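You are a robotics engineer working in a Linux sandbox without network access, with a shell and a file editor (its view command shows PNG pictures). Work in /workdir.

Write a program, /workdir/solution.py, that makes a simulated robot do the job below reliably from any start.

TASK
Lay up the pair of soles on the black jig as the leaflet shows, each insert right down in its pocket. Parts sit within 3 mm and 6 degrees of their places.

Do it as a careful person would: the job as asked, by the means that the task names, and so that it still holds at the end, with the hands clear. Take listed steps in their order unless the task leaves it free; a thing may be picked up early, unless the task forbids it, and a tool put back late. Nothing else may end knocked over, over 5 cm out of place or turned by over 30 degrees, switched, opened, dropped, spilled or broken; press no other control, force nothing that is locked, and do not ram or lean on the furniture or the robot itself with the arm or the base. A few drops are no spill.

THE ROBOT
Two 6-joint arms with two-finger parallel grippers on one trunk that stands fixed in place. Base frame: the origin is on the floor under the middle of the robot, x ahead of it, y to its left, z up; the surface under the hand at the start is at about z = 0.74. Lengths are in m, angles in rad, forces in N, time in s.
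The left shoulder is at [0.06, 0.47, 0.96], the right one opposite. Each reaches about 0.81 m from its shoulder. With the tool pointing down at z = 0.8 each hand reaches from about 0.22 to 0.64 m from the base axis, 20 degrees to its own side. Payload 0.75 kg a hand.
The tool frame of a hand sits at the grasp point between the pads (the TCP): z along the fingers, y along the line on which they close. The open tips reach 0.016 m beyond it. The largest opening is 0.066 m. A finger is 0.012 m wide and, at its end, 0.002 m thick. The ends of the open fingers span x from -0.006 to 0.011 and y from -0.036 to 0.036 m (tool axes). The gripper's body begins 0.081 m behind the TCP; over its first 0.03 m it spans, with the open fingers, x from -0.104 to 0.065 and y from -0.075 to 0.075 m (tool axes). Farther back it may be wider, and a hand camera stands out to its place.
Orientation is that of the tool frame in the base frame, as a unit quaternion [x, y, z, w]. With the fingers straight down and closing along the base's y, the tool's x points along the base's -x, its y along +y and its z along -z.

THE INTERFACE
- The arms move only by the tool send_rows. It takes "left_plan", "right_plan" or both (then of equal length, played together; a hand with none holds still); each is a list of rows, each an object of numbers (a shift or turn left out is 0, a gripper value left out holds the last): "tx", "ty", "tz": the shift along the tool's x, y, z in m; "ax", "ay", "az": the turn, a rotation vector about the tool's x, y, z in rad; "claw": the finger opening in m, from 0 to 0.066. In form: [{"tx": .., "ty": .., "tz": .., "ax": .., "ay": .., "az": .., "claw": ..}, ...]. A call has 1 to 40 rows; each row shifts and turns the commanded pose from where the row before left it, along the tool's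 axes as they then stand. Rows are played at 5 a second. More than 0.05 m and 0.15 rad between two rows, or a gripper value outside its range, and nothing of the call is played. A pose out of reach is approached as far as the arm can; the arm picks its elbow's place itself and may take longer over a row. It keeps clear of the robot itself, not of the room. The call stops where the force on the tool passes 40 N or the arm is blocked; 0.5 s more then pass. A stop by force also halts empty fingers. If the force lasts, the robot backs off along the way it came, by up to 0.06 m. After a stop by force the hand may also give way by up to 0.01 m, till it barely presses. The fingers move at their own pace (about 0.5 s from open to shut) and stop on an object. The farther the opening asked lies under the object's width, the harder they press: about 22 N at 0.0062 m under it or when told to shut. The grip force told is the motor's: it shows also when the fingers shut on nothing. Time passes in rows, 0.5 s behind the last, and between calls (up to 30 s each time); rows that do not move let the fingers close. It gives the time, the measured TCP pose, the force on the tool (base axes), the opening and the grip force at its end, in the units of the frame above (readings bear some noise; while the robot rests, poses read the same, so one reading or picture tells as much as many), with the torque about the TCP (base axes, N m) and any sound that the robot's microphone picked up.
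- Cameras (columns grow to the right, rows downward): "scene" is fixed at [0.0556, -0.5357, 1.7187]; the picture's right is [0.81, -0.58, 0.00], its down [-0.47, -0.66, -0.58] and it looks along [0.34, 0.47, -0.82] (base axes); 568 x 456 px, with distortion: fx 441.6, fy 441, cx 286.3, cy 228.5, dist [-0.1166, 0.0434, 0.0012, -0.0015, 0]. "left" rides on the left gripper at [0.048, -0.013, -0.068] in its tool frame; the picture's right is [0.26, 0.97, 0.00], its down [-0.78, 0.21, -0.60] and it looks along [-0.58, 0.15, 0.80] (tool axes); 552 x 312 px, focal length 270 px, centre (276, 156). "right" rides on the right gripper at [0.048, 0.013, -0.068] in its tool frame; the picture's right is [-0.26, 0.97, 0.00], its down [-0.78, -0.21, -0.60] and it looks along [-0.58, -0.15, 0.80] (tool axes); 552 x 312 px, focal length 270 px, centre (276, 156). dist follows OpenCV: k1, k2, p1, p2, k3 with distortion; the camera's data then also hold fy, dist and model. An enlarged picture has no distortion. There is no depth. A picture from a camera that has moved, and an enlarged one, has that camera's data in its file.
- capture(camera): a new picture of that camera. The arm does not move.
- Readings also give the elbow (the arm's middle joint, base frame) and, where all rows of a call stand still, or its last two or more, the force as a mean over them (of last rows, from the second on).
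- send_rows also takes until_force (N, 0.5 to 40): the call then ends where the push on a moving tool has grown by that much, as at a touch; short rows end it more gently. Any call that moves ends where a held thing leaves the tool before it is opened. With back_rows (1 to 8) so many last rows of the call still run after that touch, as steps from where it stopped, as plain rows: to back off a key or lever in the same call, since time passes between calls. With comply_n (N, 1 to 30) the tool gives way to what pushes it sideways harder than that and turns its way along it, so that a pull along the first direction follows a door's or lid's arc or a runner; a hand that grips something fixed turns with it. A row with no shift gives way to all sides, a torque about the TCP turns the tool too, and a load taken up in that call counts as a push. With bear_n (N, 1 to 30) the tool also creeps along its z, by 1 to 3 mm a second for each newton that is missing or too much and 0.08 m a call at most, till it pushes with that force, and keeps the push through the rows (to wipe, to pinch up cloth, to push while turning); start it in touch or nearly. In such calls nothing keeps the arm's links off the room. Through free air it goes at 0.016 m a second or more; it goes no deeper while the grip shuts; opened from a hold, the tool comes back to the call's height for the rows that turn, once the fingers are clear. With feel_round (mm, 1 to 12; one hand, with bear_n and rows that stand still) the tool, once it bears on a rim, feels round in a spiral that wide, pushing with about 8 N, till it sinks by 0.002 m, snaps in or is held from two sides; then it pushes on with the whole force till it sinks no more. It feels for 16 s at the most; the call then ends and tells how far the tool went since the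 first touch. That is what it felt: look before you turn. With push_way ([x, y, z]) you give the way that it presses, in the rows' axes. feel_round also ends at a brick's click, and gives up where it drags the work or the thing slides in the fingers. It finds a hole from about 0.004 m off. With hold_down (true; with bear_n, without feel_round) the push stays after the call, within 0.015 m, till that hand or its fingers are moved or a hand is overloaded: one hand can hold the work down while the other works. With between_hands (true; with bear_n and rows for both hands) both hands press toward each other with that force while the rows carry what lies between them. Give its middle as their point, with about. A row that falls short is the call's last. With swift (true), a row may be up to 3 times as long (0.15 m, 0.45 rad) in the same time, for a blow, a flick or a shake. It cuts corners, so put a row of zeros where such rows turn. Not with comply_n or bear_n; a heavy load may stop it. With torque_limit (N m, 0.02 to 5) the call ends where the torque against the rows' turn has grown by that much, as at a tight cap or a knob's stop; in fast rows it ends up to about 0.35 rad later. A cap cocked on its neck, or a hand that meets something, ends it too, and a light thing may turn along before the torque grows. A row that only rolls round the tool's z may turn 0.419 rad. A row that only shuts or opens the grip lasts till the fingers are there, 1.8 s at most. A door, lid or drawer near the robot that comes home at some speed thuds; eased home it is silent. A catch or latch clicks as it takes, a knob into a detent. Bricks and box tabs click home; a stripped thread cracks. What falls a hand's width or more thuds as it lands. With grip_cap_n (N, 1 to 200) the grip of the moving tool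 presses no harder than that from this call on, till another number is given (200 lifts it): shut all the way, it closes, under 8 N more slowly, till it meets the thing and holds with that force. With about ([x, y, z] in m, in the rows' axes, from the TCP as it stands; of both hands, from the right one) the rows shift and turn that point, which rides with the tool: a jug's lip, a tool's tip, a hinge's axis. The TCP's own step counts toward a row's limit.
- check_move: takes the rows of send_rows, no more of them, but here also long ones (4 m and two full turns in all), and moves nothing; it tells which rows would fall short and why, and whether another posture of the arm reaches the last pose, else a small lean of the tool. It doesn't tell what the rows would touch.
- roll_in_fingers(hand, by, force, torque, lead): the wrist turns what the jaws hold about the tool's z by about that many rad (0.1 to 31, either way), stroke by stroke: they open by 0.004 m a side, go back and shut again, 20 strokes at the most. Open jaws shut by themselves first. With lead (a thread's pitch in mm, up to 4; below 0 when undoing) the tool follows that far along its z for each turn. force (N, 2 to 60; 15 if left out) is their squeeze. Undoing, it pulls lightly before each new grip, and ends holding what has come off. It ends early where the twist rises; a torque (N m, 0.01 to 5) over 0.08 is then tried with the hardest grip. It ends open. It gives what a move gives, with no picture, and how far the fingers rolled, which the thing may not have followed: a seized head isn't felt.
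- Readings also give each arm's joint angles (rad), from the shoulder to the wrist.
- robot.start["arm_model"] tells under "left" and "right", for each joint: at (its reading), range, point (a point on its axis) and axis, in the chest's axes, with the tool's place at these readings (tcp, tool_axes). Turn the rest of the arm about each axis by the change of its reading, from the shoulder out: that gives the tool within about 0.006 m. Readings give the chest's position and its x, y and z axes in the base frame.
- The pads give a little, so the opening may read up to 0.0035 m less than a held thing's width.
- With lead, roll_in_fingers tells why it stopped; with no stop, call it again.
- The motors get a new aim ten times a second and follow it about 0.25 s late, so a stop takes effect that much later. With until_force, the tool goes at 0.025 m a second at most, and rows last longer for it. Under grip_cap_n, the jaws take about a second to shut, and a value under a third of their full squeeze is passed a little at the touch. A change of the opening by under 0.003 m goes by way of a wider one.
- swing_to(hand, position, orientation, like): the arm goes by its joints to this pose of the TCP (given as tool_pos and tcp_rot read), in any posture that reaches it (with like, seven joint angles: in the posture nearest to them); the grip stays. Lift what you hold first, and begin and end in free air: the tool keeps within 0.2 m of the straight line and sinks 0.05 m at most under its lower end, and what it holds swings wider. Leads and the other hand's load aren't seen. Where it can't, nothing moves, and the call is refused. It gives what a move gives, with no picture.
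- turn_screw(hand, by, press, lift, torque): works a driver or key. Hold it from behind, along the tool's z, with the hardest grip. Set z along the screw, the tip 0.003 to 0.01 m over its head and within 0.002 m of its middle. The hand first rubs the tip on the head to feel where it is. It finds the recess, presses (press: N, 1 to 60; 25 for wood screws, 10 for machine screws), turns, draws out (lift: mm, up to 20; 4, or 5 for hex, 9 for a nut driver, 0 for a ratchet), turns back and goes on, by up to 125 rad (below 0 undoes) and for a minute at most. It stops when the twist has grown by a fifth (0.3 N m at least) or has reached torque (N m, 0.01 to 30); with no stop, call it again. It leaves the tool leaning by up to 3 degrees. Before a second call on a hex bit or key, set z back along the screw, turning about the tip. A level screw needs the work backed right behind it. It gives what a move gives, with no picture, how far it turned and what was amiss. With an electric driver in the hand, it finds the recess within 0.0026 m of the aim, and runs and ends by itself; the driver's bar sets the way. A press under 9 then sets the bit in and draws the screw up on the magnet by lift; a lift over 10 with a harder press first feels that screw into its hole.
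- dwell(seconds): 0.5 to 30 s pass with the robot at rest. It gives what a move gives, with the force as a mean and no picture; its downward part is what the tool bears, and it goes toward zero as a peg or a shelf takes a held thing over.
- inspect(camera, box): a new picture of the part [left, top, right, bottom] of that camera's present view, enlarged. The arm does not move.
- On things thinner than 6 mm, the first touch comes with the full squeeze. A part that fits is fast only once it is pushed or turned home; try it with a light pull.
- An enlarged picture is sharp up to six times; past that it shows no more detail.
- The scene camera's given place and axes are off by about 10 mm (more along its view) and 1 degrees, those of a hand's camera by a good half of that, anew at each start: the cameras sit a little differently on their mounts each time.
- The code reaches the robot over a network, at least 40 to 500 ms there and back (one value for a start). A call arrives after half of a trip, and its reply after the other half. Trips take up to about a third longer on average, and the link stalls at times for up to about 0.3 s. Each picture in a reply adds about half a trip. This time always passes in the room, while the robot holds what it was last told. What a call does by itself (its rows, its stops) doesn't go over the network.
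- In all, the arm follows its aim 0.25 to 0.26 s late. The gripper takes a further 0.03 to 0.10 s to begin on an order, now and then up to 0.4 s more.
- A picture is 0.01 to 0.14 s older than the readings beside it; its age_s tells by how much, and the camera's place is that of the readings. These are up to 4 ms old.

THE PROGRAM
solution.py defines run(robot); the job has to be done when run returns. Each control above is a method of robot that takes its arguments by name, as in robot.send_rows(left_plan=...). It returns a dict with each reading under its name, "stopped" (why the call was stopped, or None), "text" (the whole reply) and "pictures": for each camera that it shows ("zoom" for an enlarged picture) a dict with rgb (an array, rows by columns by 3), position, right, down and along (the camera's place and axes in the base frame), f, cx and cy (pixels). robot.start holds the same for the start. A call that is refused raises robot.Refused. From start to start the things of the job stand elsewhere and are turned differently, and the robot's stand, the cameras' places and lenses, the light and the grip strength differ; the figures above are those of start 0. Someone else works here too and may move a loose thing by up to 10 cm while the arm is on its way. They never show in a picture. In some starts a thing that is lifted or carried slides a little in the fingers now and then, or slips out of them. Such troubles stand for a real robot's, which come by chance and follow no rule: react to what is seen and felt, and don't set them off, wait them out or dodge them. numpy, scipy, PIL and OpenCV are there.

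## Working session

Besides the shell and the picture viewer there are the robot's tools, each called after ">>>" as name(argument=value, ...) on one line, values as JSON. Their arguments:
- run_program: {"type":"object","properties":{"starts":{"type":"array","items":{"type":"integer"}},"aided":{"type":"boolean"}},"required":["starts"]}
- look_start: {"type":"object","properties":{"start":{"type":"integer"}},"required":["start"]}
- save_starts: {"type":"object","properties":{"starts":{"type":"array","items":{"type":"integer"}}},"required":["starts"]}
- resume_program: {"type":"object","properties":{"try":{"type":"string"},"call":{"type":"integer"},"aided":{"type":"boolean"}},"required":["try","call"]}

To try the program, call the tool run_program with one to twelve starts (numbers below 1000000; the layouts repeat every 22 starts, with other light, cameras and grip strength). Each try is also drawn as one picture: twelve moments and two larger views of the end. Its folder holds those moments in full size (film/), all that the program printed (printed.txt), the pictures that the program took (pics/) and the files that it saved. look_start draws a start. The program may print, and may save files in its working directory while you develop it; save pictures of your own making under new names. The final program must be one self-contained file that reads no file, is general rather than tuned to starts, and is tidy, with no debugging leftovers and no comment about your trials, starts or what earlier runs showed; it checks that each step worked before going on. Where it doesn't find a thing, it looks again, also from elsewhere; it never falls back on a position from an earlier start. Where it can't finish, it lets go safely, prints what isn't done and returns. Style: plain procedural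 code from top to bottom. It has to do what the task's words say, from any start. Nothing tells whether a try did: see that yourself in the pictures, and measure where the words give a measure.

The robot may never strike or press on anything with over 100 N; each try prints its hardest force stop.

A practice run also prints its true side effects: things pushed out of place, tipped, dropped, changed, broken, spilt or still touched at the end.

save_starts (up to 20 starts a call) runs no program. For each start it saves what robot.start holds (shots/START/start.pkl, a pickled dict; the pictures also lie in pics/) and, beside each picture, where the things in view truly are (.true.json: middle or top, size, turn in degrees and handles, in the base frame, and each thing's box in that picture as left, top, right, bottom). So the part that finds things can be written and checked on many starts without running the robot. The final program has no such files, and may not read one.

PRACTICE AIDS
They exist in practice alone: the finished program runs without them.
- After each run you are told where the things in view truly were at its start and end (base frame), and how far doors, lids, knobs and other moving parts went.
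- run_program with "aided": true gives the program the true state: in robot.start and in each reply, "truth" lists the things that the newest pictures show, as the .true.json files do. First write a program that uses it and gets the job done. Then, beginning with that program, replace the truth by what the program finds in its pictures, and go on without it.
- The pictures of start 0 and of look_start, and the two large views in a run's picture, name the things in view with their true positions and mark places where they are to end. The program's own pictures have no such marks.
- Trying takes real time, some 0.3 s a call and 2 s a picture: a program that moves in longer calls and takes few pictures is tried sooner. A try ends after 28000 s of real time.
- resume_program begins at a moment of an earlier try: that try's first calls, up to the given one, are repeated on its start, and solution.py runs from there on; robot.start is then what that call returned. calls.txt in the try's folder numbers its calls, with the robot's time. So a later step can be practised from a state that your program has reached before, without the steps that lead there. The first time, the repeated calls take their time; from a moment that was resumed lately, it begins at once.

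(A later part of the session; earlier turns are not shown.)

```bash
cd /workdir && cat src/a_shapes.py src/b_arm.py
```

```text
"""Lay up a pair of soles on the jig: outsoles, midsoles, cushions, shanks, pads.

The hand cameras find the jig and the parts by their edges. The jig's printed outlines
calibrate the arms. Poses are 4 x 4 matrices; lengths are in m, angles in rad.
"""
import itertools

import cv2
import numpy as np
from scipy import interpolate, ndimage, optimize, spatial
from scipy.spatial.transform import Rotation

MM = 0.001
TABLE = 0.74
OPEN = 0.066
HANDS = ("left", "right")


# ---------------------------------------------------------------- poses

def pose(position=(0, 0, 0), turn=(0, 0, 0)):
    matrix = np.eye(4)
    matrix[:3, :3] = Rotation.from_rotvec(turn).as_matrix()
    matrix[:3, 3] = position
    return matrix


def spin(axis, angle):
    """Poses that turn about the x, y or z axis (0, 1, 2), for one angle or many."""
    matrix = np.tile(np.eye(4), np.shape(angle) + (1, 1))
    i, j = (axis + 1) % 3, (axis + 2) % 3
    matrix[..., i, i] = matrix[..., j, j] = np.cos(angle)
    matrix[..., j, i] = np.sin(angle)
    matrix[..., i, j] = -np.sin(angle)
    return matrix


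def inverse(matrix):
    return np.linalg.inv(matrix)


def apply(matrix, points):
    return points @ np.swapaxes(matrix[..., :3, :3], -1, -2) + matrix[..., None, :3, 3]


def between(first, second):
    """Shift and turn that lead from one pose to another, in the axes of the first."""
    step = inverse(first) @ second
    turn = Rotation.from_matrix(step[..., :3, :3]).as_rotvec()
    return np.concatenate([step[..., :3, 3], turn], axis=-1)


def raised(matrix, height):
    return pose((0, 0, height)) @ matrix


def yaw_of(matrix):
    return np.arctan2(matrix[1, 0], matrix[0, 0])


def flat(matrix, height):
    """The same place and heading, lying level at this height."""
    return pose((*matrix[:2, 3], height), (0, 0, yaw_of(matrix)))


def wrapped(angle):
    return (angle + np.pi) % (2 * np.pi) - np.pi


def length(vectors):
    return np.linalg.norm(vectors, axis=-1)


# ---------------------------------------------------------------- the shapes of the things
# Each thing has its origin in the middle of its underside. Soles point along x.

RIGHT_MIDSOLE = MM * np.array([
    (-110.8, -1.8), (-108.9, -12.2), (-103.4, -21.2), (-94.9, -27.6), (-84.8, -30.6),
    (-74.2, -31.1), (-63.5, -31.3), (-52.9, -31.6), (-42.3, -31.9), (-31.7, -32.3),
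    (-21.1, -33.0), (-10.5, -34.2), (0.0, -35.4), (10.6, -36.5), (21.2, -37.1), (31.8, -37.7),
    (42.5, -38.0), (53.1, -37.5), (63.4, -35.2), (73.4, -31.5), (83.0, -26.9), (91.9, -21.2),
    (100.0, -14.2), (106.4, -5.8), (109.9, 4.2), (107.4, 14.4), (100.1, 22.1), (91.0, 27.5),
    (81.1, 31.3), (70.8, 34.0), (60.3, 35.7), (49.7, 36.4), (39.2, 35.7), (29.1, 32.2),
    (19.3, 28.2), (9.2, 24.9), (-1.0, 21.8), (-11.2, 18.9), (-21.6, 17.0), (-32.3, 16.8),
    (-42.8, 18.4), (-53.0, 21.1), (-63.3, 23.9), (-73.7, 26.0), (-84.3, 26.3), (-94.6, 23.7),
    (-103.1, 17.5), (-108.8, 8.6)])
RIM_PROFILE = MM * np.array([
    (-115, -70, -50, -30, -10, 20, 50, 80, 100, 115),
    (16.6, 16.3, 15.5, 13.7, 12.3, 11.1, 10.6, 10.9, 12.3, 15.2)])
RIGHT_PINS = MM * np.array([
    (111, -12), (111, 21), (53.5, -47.5), (53.5, 45),
    (-88, -40.5), (-88, 34.5), (-115.5, -22.5), (-115.5, 17)])
JIG_SIZE = MM * np.array((269.6, 249.8, 12))
NEST_SPACING, PIN_HEIGHT, OUTSOLE_FLOOR = 120 * MM, 10 * MM, 3.9 * MM
FEET = {"right": 1, "left": -1}
# Length, width, corner radius and height of each insert; its pocket's middle and floor.
INSERTS = {"cushion": MM * np.array((34, 34, 17, 12)),
           "shank": MM * np.array((60, 16, 6.3, 6)),
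           "pad": MM * np.array((36, 46, 12.3, 9))}
POCKETS = {"cushion": MM * np.array((-80.2, -2.4, 11)),
           "shank": MM * np.array((-18.5, -8.1, 13.5)),
           "pad": MM * np.array((50.1, -0.9, 7.5))}
# Weights on red, green and blue that come out higher on a thing than next to it.
BRIGHT, DARK = (0.3, 0.2, 0.5), (-0.4, -0.4, -0.2)
BLUE, GREEN, ORANGE = (-0.5, 0, 0.5), (-0.5, 0.7, -0.2), (0.5, 0, -0.5)


def normals(outline):
    along = np.roll(outline, -1, axis=0) - np.roll(outline, 1, axis=0)
    return along[:, ::-1] * (1, -1) / length(along)[:, None]


def sole_outline(foot, margin):
    """The outline of a midsole, counterclockwise and grown by a margin."""
    points = np.vstack([RIGHT_MIDSOLE, RIGHT_MIDSOLE[:1]]) * (1, FEET[foot])
    curve = interpolate.CubicSpline(np.linspace(0, 1, len(points)), points, bc_type="periodic")
    outline = curve(np.arange(120) / 120)[::FEET[foot]]
    return outline + margin * normals(outline)


def rounded_outline(long, wide, radius, margin=0, count=48):
    angle = np.linspace(0, 2 * np.pi, 400) + 1e-6
    way = np.c_[np.cos(angle), np.sin(angle)]
    points = np.sign(way) * (long / 2 - radius, wide / 2 - radius) + (radius + margin) * way
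    arc = np.r_[0, np.cumsum(length(np.diff(points, axis=0)))]
    return interpolate.interp1d(arc, points, axis=0)(np.arange(count) * arc[-1] / count)


def midsole_top(x):
    return 17.6 * MM - 0.0481 * x


def rim_top(x):
    return np.interp(x, *RIM_PROFILE)


def ring(outline, top, colour, bottom=None, hole=False, line=False):
    """Edge points. With a bottom it is a wall's silhouette, with line a printed line."""
    ones = np.ones(len(outline))
    return {"top": np.c_[outline, top * ones],
            "bottom": np.c_[outline, (top if bottom is None else bottom) * ones],
            "along": np.cross((0, 0, -1 if hole else 1), np.c_[normals(outline), 0 * ones]),
            "colour": np.outer(ones, colour), "line": line * ones > 0}


def shape(outline, height, rings, turns=1, blur=1.2):
    """A thing that looks the same in so many headings, with edges true to so many pixels."""
    edges = {key: np.concatenate([each[key] for each in rings]) for key in rings[0]}
    rim = np.c_[outline, height * np.ones(len(outline))]
    fine = interpolate.interp1d(range(len(rim) + 1), np.vstack([rim, rim[:1]]), axis=0)(
        np.arange(0, len(rim), 1 / 8))
    surface = np.linspace(fine * (1, 0, 1), fine, int(np.abs(rim[:, 1]).max() / MM))
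    return dict(edges, outline=outline, height=rim[:, 2], surface=surface.reshape(-1, 3),
                turns=turns, blur=blur)


def outsole_shape(foot):
    outer, inner = sole_outline(foot, 3.6 * MM), sole_outline(foot, 0.45 * MM)
    top = rim_top(outer[:, 0])
    thing = shape(outer, top + 1.5 * MM, [ring(outer, top + 0.4 * MM, BLUE),
                                          ring(inner, top - 0.4 * MM, BLUE, hole=True)])
    hollow = spatial.KDTree(outer).query(thing["surface"][:, :2])[0] > 5 * MM
    thing["surface"][hollow, 2] = OUTSOLE_FLOOR
    return thing


def pocket_rim(kind, foot, colour, hole):
    rim = rounded_outline(*INSERTS[kind][:3], margin=0.47 * MM)
    rim = rim + POCKETS[kind][:2] * (1, FEET[foot])
    return ring(rim, midsole_top(rim[:, 0]), colour, hole=hole)


def midsole_shape(foot, pockets=tuple(POCKETS)):
    outline = sole_outline(foot, 0)
    top = midsole_top(outline[:, 0])
    rims = [pocket_rim(kind, foot, BRIGHT, hole=True) for kind in pockets]
    return shape(outline, top, [ring(outline, top - 0.8 * MM, BRIGHT)] + rims)


def insert_shape(kind, colour, bevel=False):
    """An insert by the outer edge of the bevel round its top, or by the inner one."""
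    *size, height = INSERTS[kind]
    margin, below = (-1 * MM, 0) if bevel else (-0.2 * MM, 1 * MM)
    edge = ring(rounded_outline(*size, margin=margin), height - below, colour)
    return shape(rounded_outline(*size), height, [edge], 24 if kind == "cushion" else 2, blur=1.8)


def jig_shape():
    board = rounded_outline(*JIG_SIZE[:2], 4 * MM, count=80) - (0.4 * MM, 0)
    rings = [ring(sole_outline(foot, 2.4 * MM) - (0, side * NEST_SPACING / 2), JIG_SIZE[2],
                  BRIGHT, line=True) for foot, side in FEET.items()]
    rings.append(ring(board, JIG_SIZE[2] - 1.7 * MM, DARK, bottom=1.7 * MM))
    return shape(board, JIG_SIZE[2], rings)


def fingertips_shape():
    """Three edges of each open fingertip, in the tool frame."""
    ends = MM * np.array([((8.82, 3.59, 12.86), (11.98, 9.3, -1.58)),
                          ((1, 0, 15.75), (7, 0, 15.75)),
                          ((-9.51, 2.21, -7.35), (-2.63, 0.33, 12.29))]) + (0, OPEN / 2, 0)
    ends = np.concatenate([ends[:, ::-1], ends * (1, -1, 1)])
    points = np.concatenate([np.linspace(*pair, 8) for pair in ends])
    return {"top": points, "bottom": points, "along": np.repeat(np.diff(ends, axis=1)[:, 0], 8, 0),
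            "colour": np.tile(DARK, (48, 1)), "line": np.zeros(48, bool), "blur": 1.2}


SHAPES = {"jig": jig_shape(),
          "left outsole": outsole_shape("left"), "right outsole": outsole_shape("right"),
          "left midsole": midsole_shape("left"), "right midsole": midsole_shape("right"),
          "cushion": insert_shape("cushion", GREEN),
          "shank": insert_shape("shank", DARK),
          "pad": insert_shape("pad", ORANGE)}
SHANK_ON_DARK = insert_shape("shank", BRIGHT, bevel=True)
SHANK_WITH_WALLS = shape(SHAPES["shank"]["outline"], INSERTS["shank"][3], [
    ring(SHAPES["shank"]["outline"], INSERTS["shank"][3] - 1 * MM, DARK, bottom=1 * MM)])


# ---------------------------------------------------------------- the arms
# Joints: waist, shoulder, elbow, forearm roll, wrist pitch, wrist roll; all are zero with
# the arm stretched out ahead. "joints" are the angles as the robot reads them.

UPPER_ARM, FOREARM, WRIST = 0.3059, 0.3, 0.1997
LOWEST = np.array((-2.2, -2.6, 0.42, -2.4, 0.22, -3.02))
HIGHEST = np.array((2.2, -0.18, 2.6, 2.4, 2.12, 3.02))
WRIST_TO_TOOL = pose((WRIST, 0, 0)) @ spin(1, np.pi / 2)
# An arm's errors: joint offsets, sag under gravity, joint gains, and shifts and turns of the
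# camera on the hand and of the arm against the bench.
OFFSET, SAG, GAIN, MOUNT, STAND = (slice(i, i + 6) for i in range(0, 30, 6))
ERROR_SPREAD = np.repeat((0.04, 0.002, 0.008, 0.006, 0.008, 0.012, 0.012, 1e-4),
                         (6, 6, 6, 3, 3, 3, 2, 1))
BENCH_MIDDLE = pose((0.5, 0, TABLE))

arms = {}
world = {}


def links(hand, joints):
    """The frames of the six joints and of the tool."""
    frame, frames = pose(arms[hand]["shoulder"]), []
    for i, (axis, reach) in enumerate(zip((2, 1, 1, 0, 1, 0), (0, 0, UPPER_ARM, 0, FOREARM, 0))):
        frame = frame @ pose((reach, 0, 0)) @ spin(axis, joints[..., i])
        frames.append(frame)
    return frames + [frame @ WRIST_TO_TOOL]


def joint_angles(hand, tool, least_bend=0):
    """Inverse kinematics. Out of reach, the elbow comes out at its least bend."""
    wrist = tool[..., :3, 3] - WRIST * tool[..., :3, 2] - arms[hand]["shoulder"]
    waist = np.arctan2(wrist[..., 1], wrist[..., 0])
    cosine = (length(wrist) ** 2 - UPPER_ARM ** 2 - FOREARM ** 2) / (2 * UPPER_ARM * FOREARM)
    elbow = np.arccos(np.clip(cosine, -1, np.cos(least_bend)))
    shoulder = -np.arctan2(wrist[..., 2], length(wrist[..., :2])) - np.arctan2(
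        FOREARM * np.sin(elbow), UPPER_ARM + FOREARM * np.cos(elbow))
    rest = spin(1, -shoulder - elbow) @ spin(2, -waist) @ tool @ inverse(WRIST_TO_TOOL)
    return np.stack([waist, shoulder, elbow, np.arctan2(rest[..., 1, 0], -rest[..., 2, 0]),
                     np.arccos(np.clip(rest[..., 0, 0], -1, 1)),
                     np.arctan2(rest[..., 0, 1], rest[..., 0, 2])], axis=-1)


def joint_errors(hand, joints, errors):
    """How far the joints truly stand from their readings."""
    frames = links(hand, joints)
    weights = ((1, 8, (0.21, 0, 0, 1)), (3, 7, (0.19, 0, 0, 1)), (6, 9, (-0.015, 0, -0.1, 1)))
    torque = np.zeros(np.shape(joints))
    for i, axis in enumerate((2, 1, 1, 0, 1, 0)):
        for link, weight, middle in weights:
            if link >= i:
                lever = (frames[link] @ middle - frames[i][..., 3])[..., :3]
                torque[..., i] += np.sum(
                    frames[i][..., :3, axis] * np.cross(lever, (0, 0, -weight)), axis=-1)
    usual = (-1.6 * arms[hand]["shoulder"][1], -0.7, 0.9, 0, 1.1, 0)
    return errors[OFFSET] + errors[SAG] * torque + errors[GAIN] * (joints - usual)


def stand(errors):
    return BENCH_MIDDLE @ pose(errors[STAND][:3], errors[STAND][3:]) @ inverse(BENCH_MIDDLE)


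def hand_pose(hand, joints, errors):
    return stand(errors) @ links(hand, joints + joint_errors(hand, joints, errors))[-1]


def tool_pose(hand, joints=None):
    """Where the tool truly is."""
    arm = arms[hand]
    return hand_pose(hand, arm["joints"] if joints is None else joints, arm["errors"]) @ arm["tips"]


def camera_pose(hand, joints, errors):
    mount = arms[hand]["mount"] @ pose(errors[MOUNT][:3], errors[MOUNT][3:])
    return hand_pose(hand, joints, errors) @ mount


def joints_for(hand, tool, exact=True):
    """The readings at which the tool truly has this pose."""
    errors = arms[hand]["errors"]
    true = joint_angles(hand, inverse(stand(errors)) @ tool @ inverse(arms[hand]["tips"]), 0.25)
    joints = true - errors[OFFSET]
    for _ in range(2 * exact):
        joints = true - joint_errors(hand, joints, errors)
    return wrapped(joints)


def allowed(joints, margin=0):
    return np.all((joints > LOWEST + margin) & (joints < HIGHEST - margin), axis=-1)


def pointing(heading, lean, camera_ahead):
    """Fingers that point down and lean toward a heading, closing across it."""
    return spin(2, heading) @ spin(1, np.pi - lean) @ spin(2, np.pi * camera_ahead)


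def frame_of(axes, position):
    matrix = pose(position)
    matrix[:3, :3] = Rotation.from_matrix(np.transpose(axes)).as_matrix()
    return matrix


def set_up_arms(start):
    chest = np.round(start["chest position"], 3)
    for hand in HANDS:
        model, shot = start["arm_model"][hand], start["pictures"][hand]
        tool = frame_of(model["tool_axes"], chest + model["tcp"])
        camera = frame_of([shot["right"], shot["down"], shot["along"]], shot["position"])
        arms[hand] = {"shoulder": chest + model["point"][1], "errors": np.zeros(30),
                      "mount": inverse(tool) @ camera, "width": start[hand + "_width"],
                      "load": None, "tips": np.eye(4)}
        arms[hand]["joints"] = arms[hand]["aim"] = joint_angles(hand, tool)


def send(hand, rows):
    """Play rows and note where the hand has got to. Tells whether they all ran."""
    arm = arms[hand]
    reply = world["robot"].send_rows(**{hand + "_plan": rows})
    tool = pose(reply[hand + "_tool_pos"], Rotation.from_quat(reply[hand + "_tcp_rot"]).as_rotvec())
    arm["joints"], arm["width"] = joint_angles(hand, tool), reply[hand + "_width"]
    ran = not reply["stopped"] and "short" not in reply["text"]
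    if not ran:
        arm["aim"] = arm["joints"]
    return ran


def move(hand, legs, claw=None):
    """Follow legs of (joint waypoints, share of full speed), then rest for a moment."""
    arm = arms[hand]
    aims = [arm["aim"]]
    for waypoints, pace in legs:
        path = np.concatenate([np.linspace(a, b, 12)
                               for a, b in zip([aims[-1], *waypoints], waypoints)])
        tools = links(hand, path)[-1]
        steps = between(tools[:-1], tools[1:])
        rows = np.max([length(steps[:, :3]) / 0.044, length(steps[:, 3:]) / 0.135,
                       np.abs(np.diff(path, axis=0)).max(axis=1) / 0.2], axis=0)
        clock = np.r_[0, np.cumsum(rows / pace + 1e-9)]
        stops = np.linspace(0, clock[-1], int(np.ceil(clock[-1])) + 1)[1:]
        aims.extend(interpolate.interp1d(clock, path, axis=0)(stops))
    aims.extend([aims[-1]] * 2)
    tools = links(hand, np.array(aims))[-1]
    rows = [dict(zip(("tx", "ty", "tz", "ax", "ay", "az"), step.tolist()))
            for step in between(tools[:-1], tools[1:])]
    if claw is not None:
        rows[0]["claw"] = float(claw)
    arm["aim"] = aims[-1]
    return all(send(hand, rows[i:i + 40]) for i in range(0, len(rows), 40))
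```

```bash
cd /workdir && cat src/c_vision.py src/d_calib.py src/dev_log.py src/x5.py
```

```text
# ---------------------------------------------------------------- seeing

# Cross sections of a finger: tool z, least and greatest x, inner and outer y from the pad.
FINGER = MM * np.array([(15.5, -1.5, 9, 0, 2), (-42, -15.5, 25, 3.5, 17),
                        (-50, -17, 31.5, 8, 24), (-66, -20, 31.5, 8, 26)])
# How far a thing may be from where it is expected: shifts and turns in its own axes, and how
# much wider it may look.
FIXED = 1e-5
LYING = np.array((0.02, 0.02, 0.001, 0.005, 0.005, 0.3, FIXED))
ANYHOW = np.array((0.03, 0.03, 0.03, 0.15, 0.15, 0.3, FIXED))


def finger_corners(width):
    """Corners by finger and cross section, in the tool frame."""
    return np.array([[[(x, side * (width / 2 + y), z) for x in (x0, x1) for y in (y0, y1)]
                      for z, x0, x1, y0, y1 in FINGER] for side in (-1, 1)])


def photo(hand):
    """A picture from a hand at rest. The arm's readings, not the camera's, tell from where."""
    arm = arms[hand]
    shot = world["robot"].capture(camera=hand)["pictures"][hand]
    return {"hand": hand, "joints": arm["joints"], "width": arm["width"], "rgb": shot["rgb"],
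            "focus": shot["f"], "middle": np.array((shot["cx"], shot["cy"])) - 0.5}


def camera_of(picture):
    errors = arms[picture["hand"]]["errors"]
    if picture.get("errors") is not errors:
        picture["errors"] = errors
        picture["camera"] = camera_pose(picture["hand"], picture["joints"], errors)
    return picture["camera"]


def project(picture, points):
    """Pixels of points that are given in the camera's frame."""
    depth = np.maximum(points[..., 2:], 1e-3)
    return points[..., :2] / depth * picture["focus"] + picture["middle"]


def sample(image, pixels):
    pixels = np.clip(pixels, -9, 9999).astype(np.float32)
    return cv2.remap(image.astype(np.float32), pixels, None, cv2.INTER_LINEAR)


def clear_view(picture):
    """Mask of what neither the fingers nor what they hold hide."""
    hidden = np.zeros(picture["rgb"].shape[:2], np.uint8)
    to_camera = inverse(camera_of(picture))
    tool = to_camera @ tool_pose(picture["hand"], picture["joints"])
    for finger in () if picture["width"] is None else apply(tool, finger_corners(picture["width"])):
        for first, second in zip(finger, finger[1:]):
            corners = np.vstack([first, second])
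            points = np.linspace(corners[:, None], corners[None], 12).reshape(-1, 3)
            points = points[points[:, 2] > 4 * MM]
            if len(points):
                cv2.fillConvexPoly(hidden, cv2.convexHull(np.int32(project(picture, points))), 1)
    for thing, place in picture.get("covers", ()):
        for share in (0, 0.5, 1):
            points = np.c_[thing["outline"], share * thing["height"]]
            pixels = project(picture, apply(to_camera @ place, points))
            cv2.fillPoly(hidden, [np.int32(pixels)], 1)
    hidden[[0, -1]] = hidden[:, [0, -1]] = 1
    return 1 - cv2.dilate(hidden, cv2.getStructuringElement(cv2.MORPH_ELLIPSE, (9, 9)))


def match_edges(thing, in_camera, picture, mask, reach):
    """Look for each edge point within some pixels across the edge.

    Returns the points, their pixels as found, the ways across, and which of them are in
    view and which were found."""
    top, bottom = (project(picture, apply(in_camera, thing[key])) for key in ("top", "bottom"))
    ahead = thing["top"] + 1e-4 * thing["along"]
    across = (project(picture, apply(in_camera, ahead)) - top)[:, ::-1] * (-1, 1)
    across /= length(across)[:, None] + 1e-12
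    wall = np.sum((bottom - top) * across, axis=1, keepdims=True) > 0
    points, pixels = np.where(wall, thing["bottom"], thing["top"]), np.where(wall, bottom, top)

    offsets = np.arange(-reach - 4, reach + 4.1, 0.5)
    strip = pixels[:, None] + offsets[:, None] * across[:, None]
    profile = np.einsum("ijk,ik->ij", sample(picture["rgb"], strip), thing["colour"])
    step = -2 * ndimage.gaussian_filter1d(profile, 1.5, order=1)
    crest = -8 * ndimage.gaussian_filter1d(profile, 2.5, order=2)
    free = sample(mask, strip)[:, 7:-7] > 0.5
    strength, offsets = np.where(thing["line"][:, None], crest, step)[:, 7:-7], offsets[7:-7]
    before, here, after = strength[:, :-2], strength[:, 1:-1], strength[:, 2:]
    peaks = (here >= before) & (here > after) & free[:, 1:-1] & (here > 2.5)
    liking = peaks * here * (1 - 0.6 * (offsets[1:-1] / reach) ** 2)
    best = np.arange(len(points)), liking.argmax(axis=1)
    bend = np.minimum(before[best] - 2 * here[best] + after[best], -1e-6)
    shift = offsets[1:-1][best[1]] + 0.25 * np.clip((before[best] - after[best]) / bend, -1, 1)
    in_view = free[:, len(offsets) // 2] & (apply(in_camera, points)[:, 2] > 0.02)
    return points, pixels + shift[:, None] * across, across, in_view, in_view & peaks[best]


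def track(thing, expected, spread, pictures, reaches=(10, 6, 4, 2.5, 2)):
    """Fit a thing's pose to its edges in pictures, and how much wider it looks than it is.

    Returns the pose, the share of its edges in view that fit, how much of the thing was
    in view (1 for all of it in one picture), and the matches of the last picture."""
    place, wider, blur = expected, 0, thing["blur"]
    views = [(each, inverse(camera_of(each)), clear_view(each)) for each in pictures]
    for reach in np.maximum(reaches, np.round(3.3 * blur) / 2):
        found = [match_edges(thing, to_camera @ place, picture, mask, reach)
                 for picture, to_camera, mask in views]
        for _ in range(3):
            rates = [np.diag(1 / spread)]
            misses, fitting = [np.r_[between(expected, place), wider] / spread], 0
            for (picture, to_camera, _), (points, pixels, across, _, good) in zip(views, found):
                points, pixels, across = points[good], pixels[good], across[good]
                seen = apply(to_camera @ place, points)
                scale = picture["focus"] / seen[:, 2]
                miss = np.sum((project(picture, seen) - pixels) * across, axis=1) + wider * scale
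                way = np.c_[across, -np.sum(across * seen[:, :2], axis=1) / seen[:, 2]]
                way = way * scale[:, None] @ (to_camera @ place)[:3, :3]
                weight = 1 / np.hypot(1, 4 * miss / reach) / blur
                rates.append(np.c_[way, np.cross(points, way), scale] * weight[:, None])
                misses.append(miss * weight)
                close = np.abs(miss) < blur
                fitting += close.sum()
            step = -np.linalg.lstsq(np.vstack(rates), np.concatenate(misses), rcond=None)[0]
            place, wider = place @ pose(step[:3], step[3:6]), wider + step[6]
    in_view = sum(each[3].sum() for each in found)
    return {"pose": place, "fit": fitting / max(in_view, 1), "seen": in_view / len(thing["top"]),
            "matches": (points[close], pixels[close], across[close])}


def top_view(picture, box, height, cell):
    """The picture laid on a level plane (rows along x), and where it shows that plane."""
    x, y = np.meshgrid(np.arange(box[0], box[1], cell), np.arange(box[2], box[3], cell),
                       indexing="ij")
    points = apply(inverse(camera_of(picture)), np.dstack([x, y, np.full_like(x, height)]))
    pixels = project(picture, points)
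    steep = length(points) < 1.9 * (camera_of(picture)[2, 3] - height)
    return sample(picture["rgb"], pixels), steep & (sample(clear_view(picture), pixels) > 0.9)


def candidates(thing, pictures, box, base, cell, count):
    """The likeliest level poses of a thing in a box (x from, x to, y from, y to)."""
    colours, which = np.unique(np.c_[thing["colour"], thing["line"]], axis=0, return_inverse=True)
    which, angles = which.ravel(), np.arange(16) * np.pi / 8
    margin = int(length(thing["top"][:, :2]).max() / cell) + 2
    wide = np.add(box, margin * cell * np.array((-1, 1, -1, 1)))
    votes, voters = 0, 0
    for picture in pictures:
        image, valid = top_view(picture, wide, base + thing["top"][:, 2].mean(), cell / 2)
        image, valid = cv2.pyrDown(image), cv2.erode(np.uint8(valid), np.ones((5, 5)))[::2, ::2]
        layers = []
        for *colour, line in colours:
            value = image @ np.float32(colour)
            down, right = np.gradient(value)
            crest = cv2.morphologyEx(value, cv2.MORPH_TOPHAT, np.ones((3, 3)))
            for angle in angles:
                step = -down * np.cos(angle) - right * np.sin(angle)
                sharp = np.maximum(step, 0) ** 3 / (down ** 2 + right ** 2 + 1e-3)
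                vote = cv2.dilate(np.float32(crest if line else sharp), np.ones((2, 2)))
                layers.append(vote / (vote + 6) * valid)
        votes, voters = votes + np.array(layers), voters + np.float32(valid)
    votes = np.where(voters > 0, votes / np.maximum(voters, 1), np.float32(0.2))

    rows, columns = np.subtract(voters.shape, 2 * margin)
    best, best_yaw = np.zeros((rows, columns), np.float32), np.zeros((rows, columns))
    picked = np.arange(0, len(which), max(1, len(which) // 48))
    for yaw in np.arange(0, 2 * np.pi / thing["turns"], max(2 / margin, 0.07)):
        points = np.int32(np.round(apply(spin(2, yaw), thing["top"][picked]) / cell)) + margin
        out = apply(spin(2, yaw - np.pi / 2), thing["along"][picked])
        layer = 16 * which[picked] + np.int32(
            np.round(np.arctan2(out[:, 1], out[:, 0]) * 8 / np.pi)) % 16
        score = sum(votes[k, i:i + rows, j:j + columns] for k, (i, j, _) in zip(layer, points))
        best, best_yaw = np.maximum(best, score), np.where(score > best, yaw, best_yaw)
    peaks = np.argwhere(best == ndimage.maximum_filter(best, 7))
    peaks = peaks[np.argsort(-best[tuple(peaks.T)])[:count]]
    return [(best[i, j] / len(picked),
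             pose((box[0] + i * cell, box[2] + j * cell, base), (0, 0, best_yaw[i, j])))
            for i, j in peaks]


# ---------------------------------------------------------------- calibrating on the jig

BENCH = (0.18, 0.8, -0.7, 0.64)
# Places on one half of the bench to look at, with the heading and the lean of the fingers.
SURVEY = ((0.5, 0.45, 1.75, 0.45), (0.33, 0.36, 0.15, 0.4), (0.48, 0.35, 0.15, 0.4),
          (0.63, 0.35, 0.15, 0.5), (0.64, 0.15, -0.1, 0.6), (0.48, 0.13, 0, 0.4),
          (0.34, 0.06, 0, 0.4))


def fit_calibration(sightings):
    """Fit both arms' errors and the jig's pose to the jig's edges as they were seen."""
    def unpack(values):
        jig = pose((*values[60:62], TABLE), (0, 0, values[62]))
        return dict(zip(HANDS, values[:60].reshape(2, 30))), jig

    def misses(values):
        errors, jig = unpack(values)
        result = [values[:60] / np.tile(ERROR_SPREAD, 2)]
        for hand in HANDS:
            mine = [each for each in sightings if each[0]["hand"] == hand]
            joints = np.reshape([picture["joints"] for picture, _ in mine], (-1, 6))
            views = inverse(camera_pose(hand, joints, errors[hand])) @ jig
            for view, (picture, (points, pixels, across)) in zip(views, mine):
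                miss = np.sum((project(picture, apply(view, points)) - pixels) * across, axis=1)
                result.append(miss * np.sqrt(40 / len(miss)) / 0.5)
        return np.concatenate(result)

    start = np.r_[arms["left"]["errors"], arms["right"]["errors"],
                  world["jig"][:2, 3], yaw_of(world["jig"])]
    fit = optimize.least_squares(misses, start, method="lm", x_scale=0.01, ftol=1e-4)
    errors, world["jig"] = unpack(fit.x)
    for hand in HANDS:
        arms[hand]["errors"] = errors[hand]
    note("rms", len(sightings), 0.5 * np.sqrt(np.sum(fit.fun[60:] ** 2) / (40 * len(sightings)))) if len(sightings) in (12, 24) else 0


def sight_jig(picture, search):
    """The jig's edges in one picture, or None."""
    jig = SHAPES["jig"]
    guesses = [world["jig"]] if "jig" in world else []
    if search:
        guesses += [guess for _, guess in candidates(jig, [picture], BENCH, TABLE, 0.004, 2)]
    fits = [track(jig, guess @ spin(2, turn * np.pi), ANYHOW, [picture], (20, 14, 10, 6, 4, 2))
            for guess in guesses for turn in range(1 + search)]
    best = max(fits, key=lambda fit: fit["fit"] * (fit["seen"] > 0.3))
    return best if best["fit"] > 0.7 and best["seen"] > 0.3 else None


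def sight_fingertips(hand, pictures):
    """Measure where the open fingertips lie before the camera."""
    ground = np.percentile([picture["rgb"] for picture in pictures], 75, axis=0)
    picture = dict(pictures[0], rgb=60 * np.log(ground + 60), width=None)
    expected = tool_pose(hand, picture["joints"])
    fit = track(fingertips_shape(), expected, np.repeat((0.003, 0.003, FIXED), (3, 3, 1)),
                [picture], (14, 10, 6, 4, 2))
    note("fingertips", hand, fit["fit"], between(expected, fit["pose"]) * 1000)
    if fit["fit"] > 0.7:
        arms[hand]["tips"] = arms[hand]["tips"] @ inverse(expected) @ fit["pose"]


def viewpoint(hand, target, distance, turn):
    """The tool poses from which the upper half of the picture shows a target."""
    sight = distance * np.array([(0, -0.2, 0.98)])
    tool = np.array(turn)
    tool[..., :3, 3] = target - apply(turn @ arms[hand]["mount"], sight)[..., 0, :]
    return tool


def jig_viewpoints(hand, count):
    """Postures that look at the jig and differ from one another as much as possible."""
    turns = np.array([pointing(heading, lean, ahead) for heading in np.arange(12) * np.pi / 6
                      for lean in (0.1, 0.35, 0.6) for ahead in (0, 1)])
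    targets = apply(world["jig"], 0.03 * np.array([(-1, -1, 0), (-1, 1, 0), (1, -1, 0), (1, 1, 0)]))
    tools = np.concatenate([viewpoint(hand, target, distance, turns)
                            for target in targets for distance in (0.17, 0.27)])
    joints = joints_for(hand, tools)
    downward = (tools @ arms[hand]["mount"])[:, 2, 2] < -0.72
    joints = joints[allowed(joints, 0.12) & downward & (tools[:, 2, 3] > TABLE + 0.085)]
    chosen = [arms[hand]["joints"]]
    for _ in range(count):
        apart = length((joints[:, None] - chosen) * (4, 3, 2, 2, 2, 0.7)).min(axis=1)
        chosen.append(joints[apart.argmax()])
    return sorted(chosen[1:], key=lambda each: each[5] * np.sign(-chosen[0][5]))


def park(hand):
    spot = arms[hand]["shoulder"] * (1, 0.8, 1) + (0.28, 0, 0.03)
    return travel(hand, pose(spot) @ pointing(0, 0.2, 1), claw=OPEN)


def survey(hand, shift=0.0):
    """Pictures of this hand's half of the bench from above."""
    side, pictures = np.sign(arms[hand]["shoulder"][1]), []
    for x, y, heading, lean in SURVEY:
        target = (x + shift, side * (y - shift) - 0.03, TABLE)
        if travel(hand, viewpoint(hand, target, 0.33, pointing(side * heading, lean, 1)), OPEN):
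            pictures.append(photo(hand))
    return pictures


def calibrate(hand, overview, sightings):
    """Look at the jig from many postures and fit the arm's errors. Returns the pictures."""
    close_ups = []
    for picture in overview[:-3:-1] + overview[2:3]:
        fit = sight_jig(picture, not any(each["hand"] == hand for each, _ in sightings))
        if fit:
            world.setdefault("jig", flat(fit["pose"], TABLE))
            sightings.append((picture, fit["matches"]))
            fit_calibration(sightings)
    if "jig" not in world:
        return close_ups
    for joints in jig_viewpoints(hand, 9):
        travel(hand, tool_pose(hand, joints))
        picture = photo(hand)
        fit = sight_jig(picture, False) or sight_jig(picture, True)
        if fit:
            close_ups.append(picture)
            sightings.append((picture, fit["matches"]))
            fit_calibration(sightings)
    note("calibrated", hand, len(close_ups))
    return close_ups


import pickle as _pickle, time as _time
np.set_printoptions(precision=4, suppress=True, linewidth=200)
LOG = []
TRUTH = {}
_notes = open("notes.txt", "w")
def note(*a):
    print(round(world.get("time", 0), 1), *a, file=_notes, flush=True)
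class Spy:
    def __init__(self, robot):
        self.robot, self.start, self.Refused, self.n = robot, robot.start, robot.Refused, 0
    def __getattr__(self, name):
        def call(**kw):
            r = getattr(self.robot, name)(**kw)
            self.n += 1
            if "time_s" in r: world["time"] = r["time_s"]; world["reply"] = r
            if "truth" in r: world["truth"] = r["truth"]
            if r.get("stopped") or "short" in r["text"]: note("CALL", self.n, name, r["stopped"], r["text"][:200].replace("\n", " "))
            return r
        return call
_photo = photo
def photo(hand):
    p = _photo(hand)
    p.update(n=world["robot"].n, tag=world.get("tag"), truth=world.get("truth"), load=arms[hand]["load"] and dict(arms[hand]["load"]), parts=[dict(q) for q in world.get("parts", [])])
    LOG.append(p)
    return p
def dump(name="log.pkl"):
    _pickle.dump((LOG, arms, {k: v for k, v in world.items() if k != "robot"}), open(name, "wb"))


def checkpoint(label):
    note("CHECKPOINT", world["robot"].n, label)
    _pickle.dump((arms, {k: v for k, v in world.items() if k != "robot"}), open(f"state{world['robot'].n}.pkl", "wb"))
def truth_of(part):
    names = {"cushion": "heel cushion", "shank": "arch shank", "pad": "forefoot pad"}
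    name = names.get(part["name"]) or part["name"].replace(" ", "-foot ")
    T = [t for t in world.get("truth") or [] if t["name"] == name]
    if not T: return None
    t = min(T, key=lambda t: length(np.subtract(t["centre"][:2], part["pose"][:2, 3])))
    return {k: t.get(k) for k in ("centre", "yaw", "tilt", "foot_top_z")}




_run = run
def run(robot):
    try:
        _run(Spy(robot))
    finally:
        dump()
```

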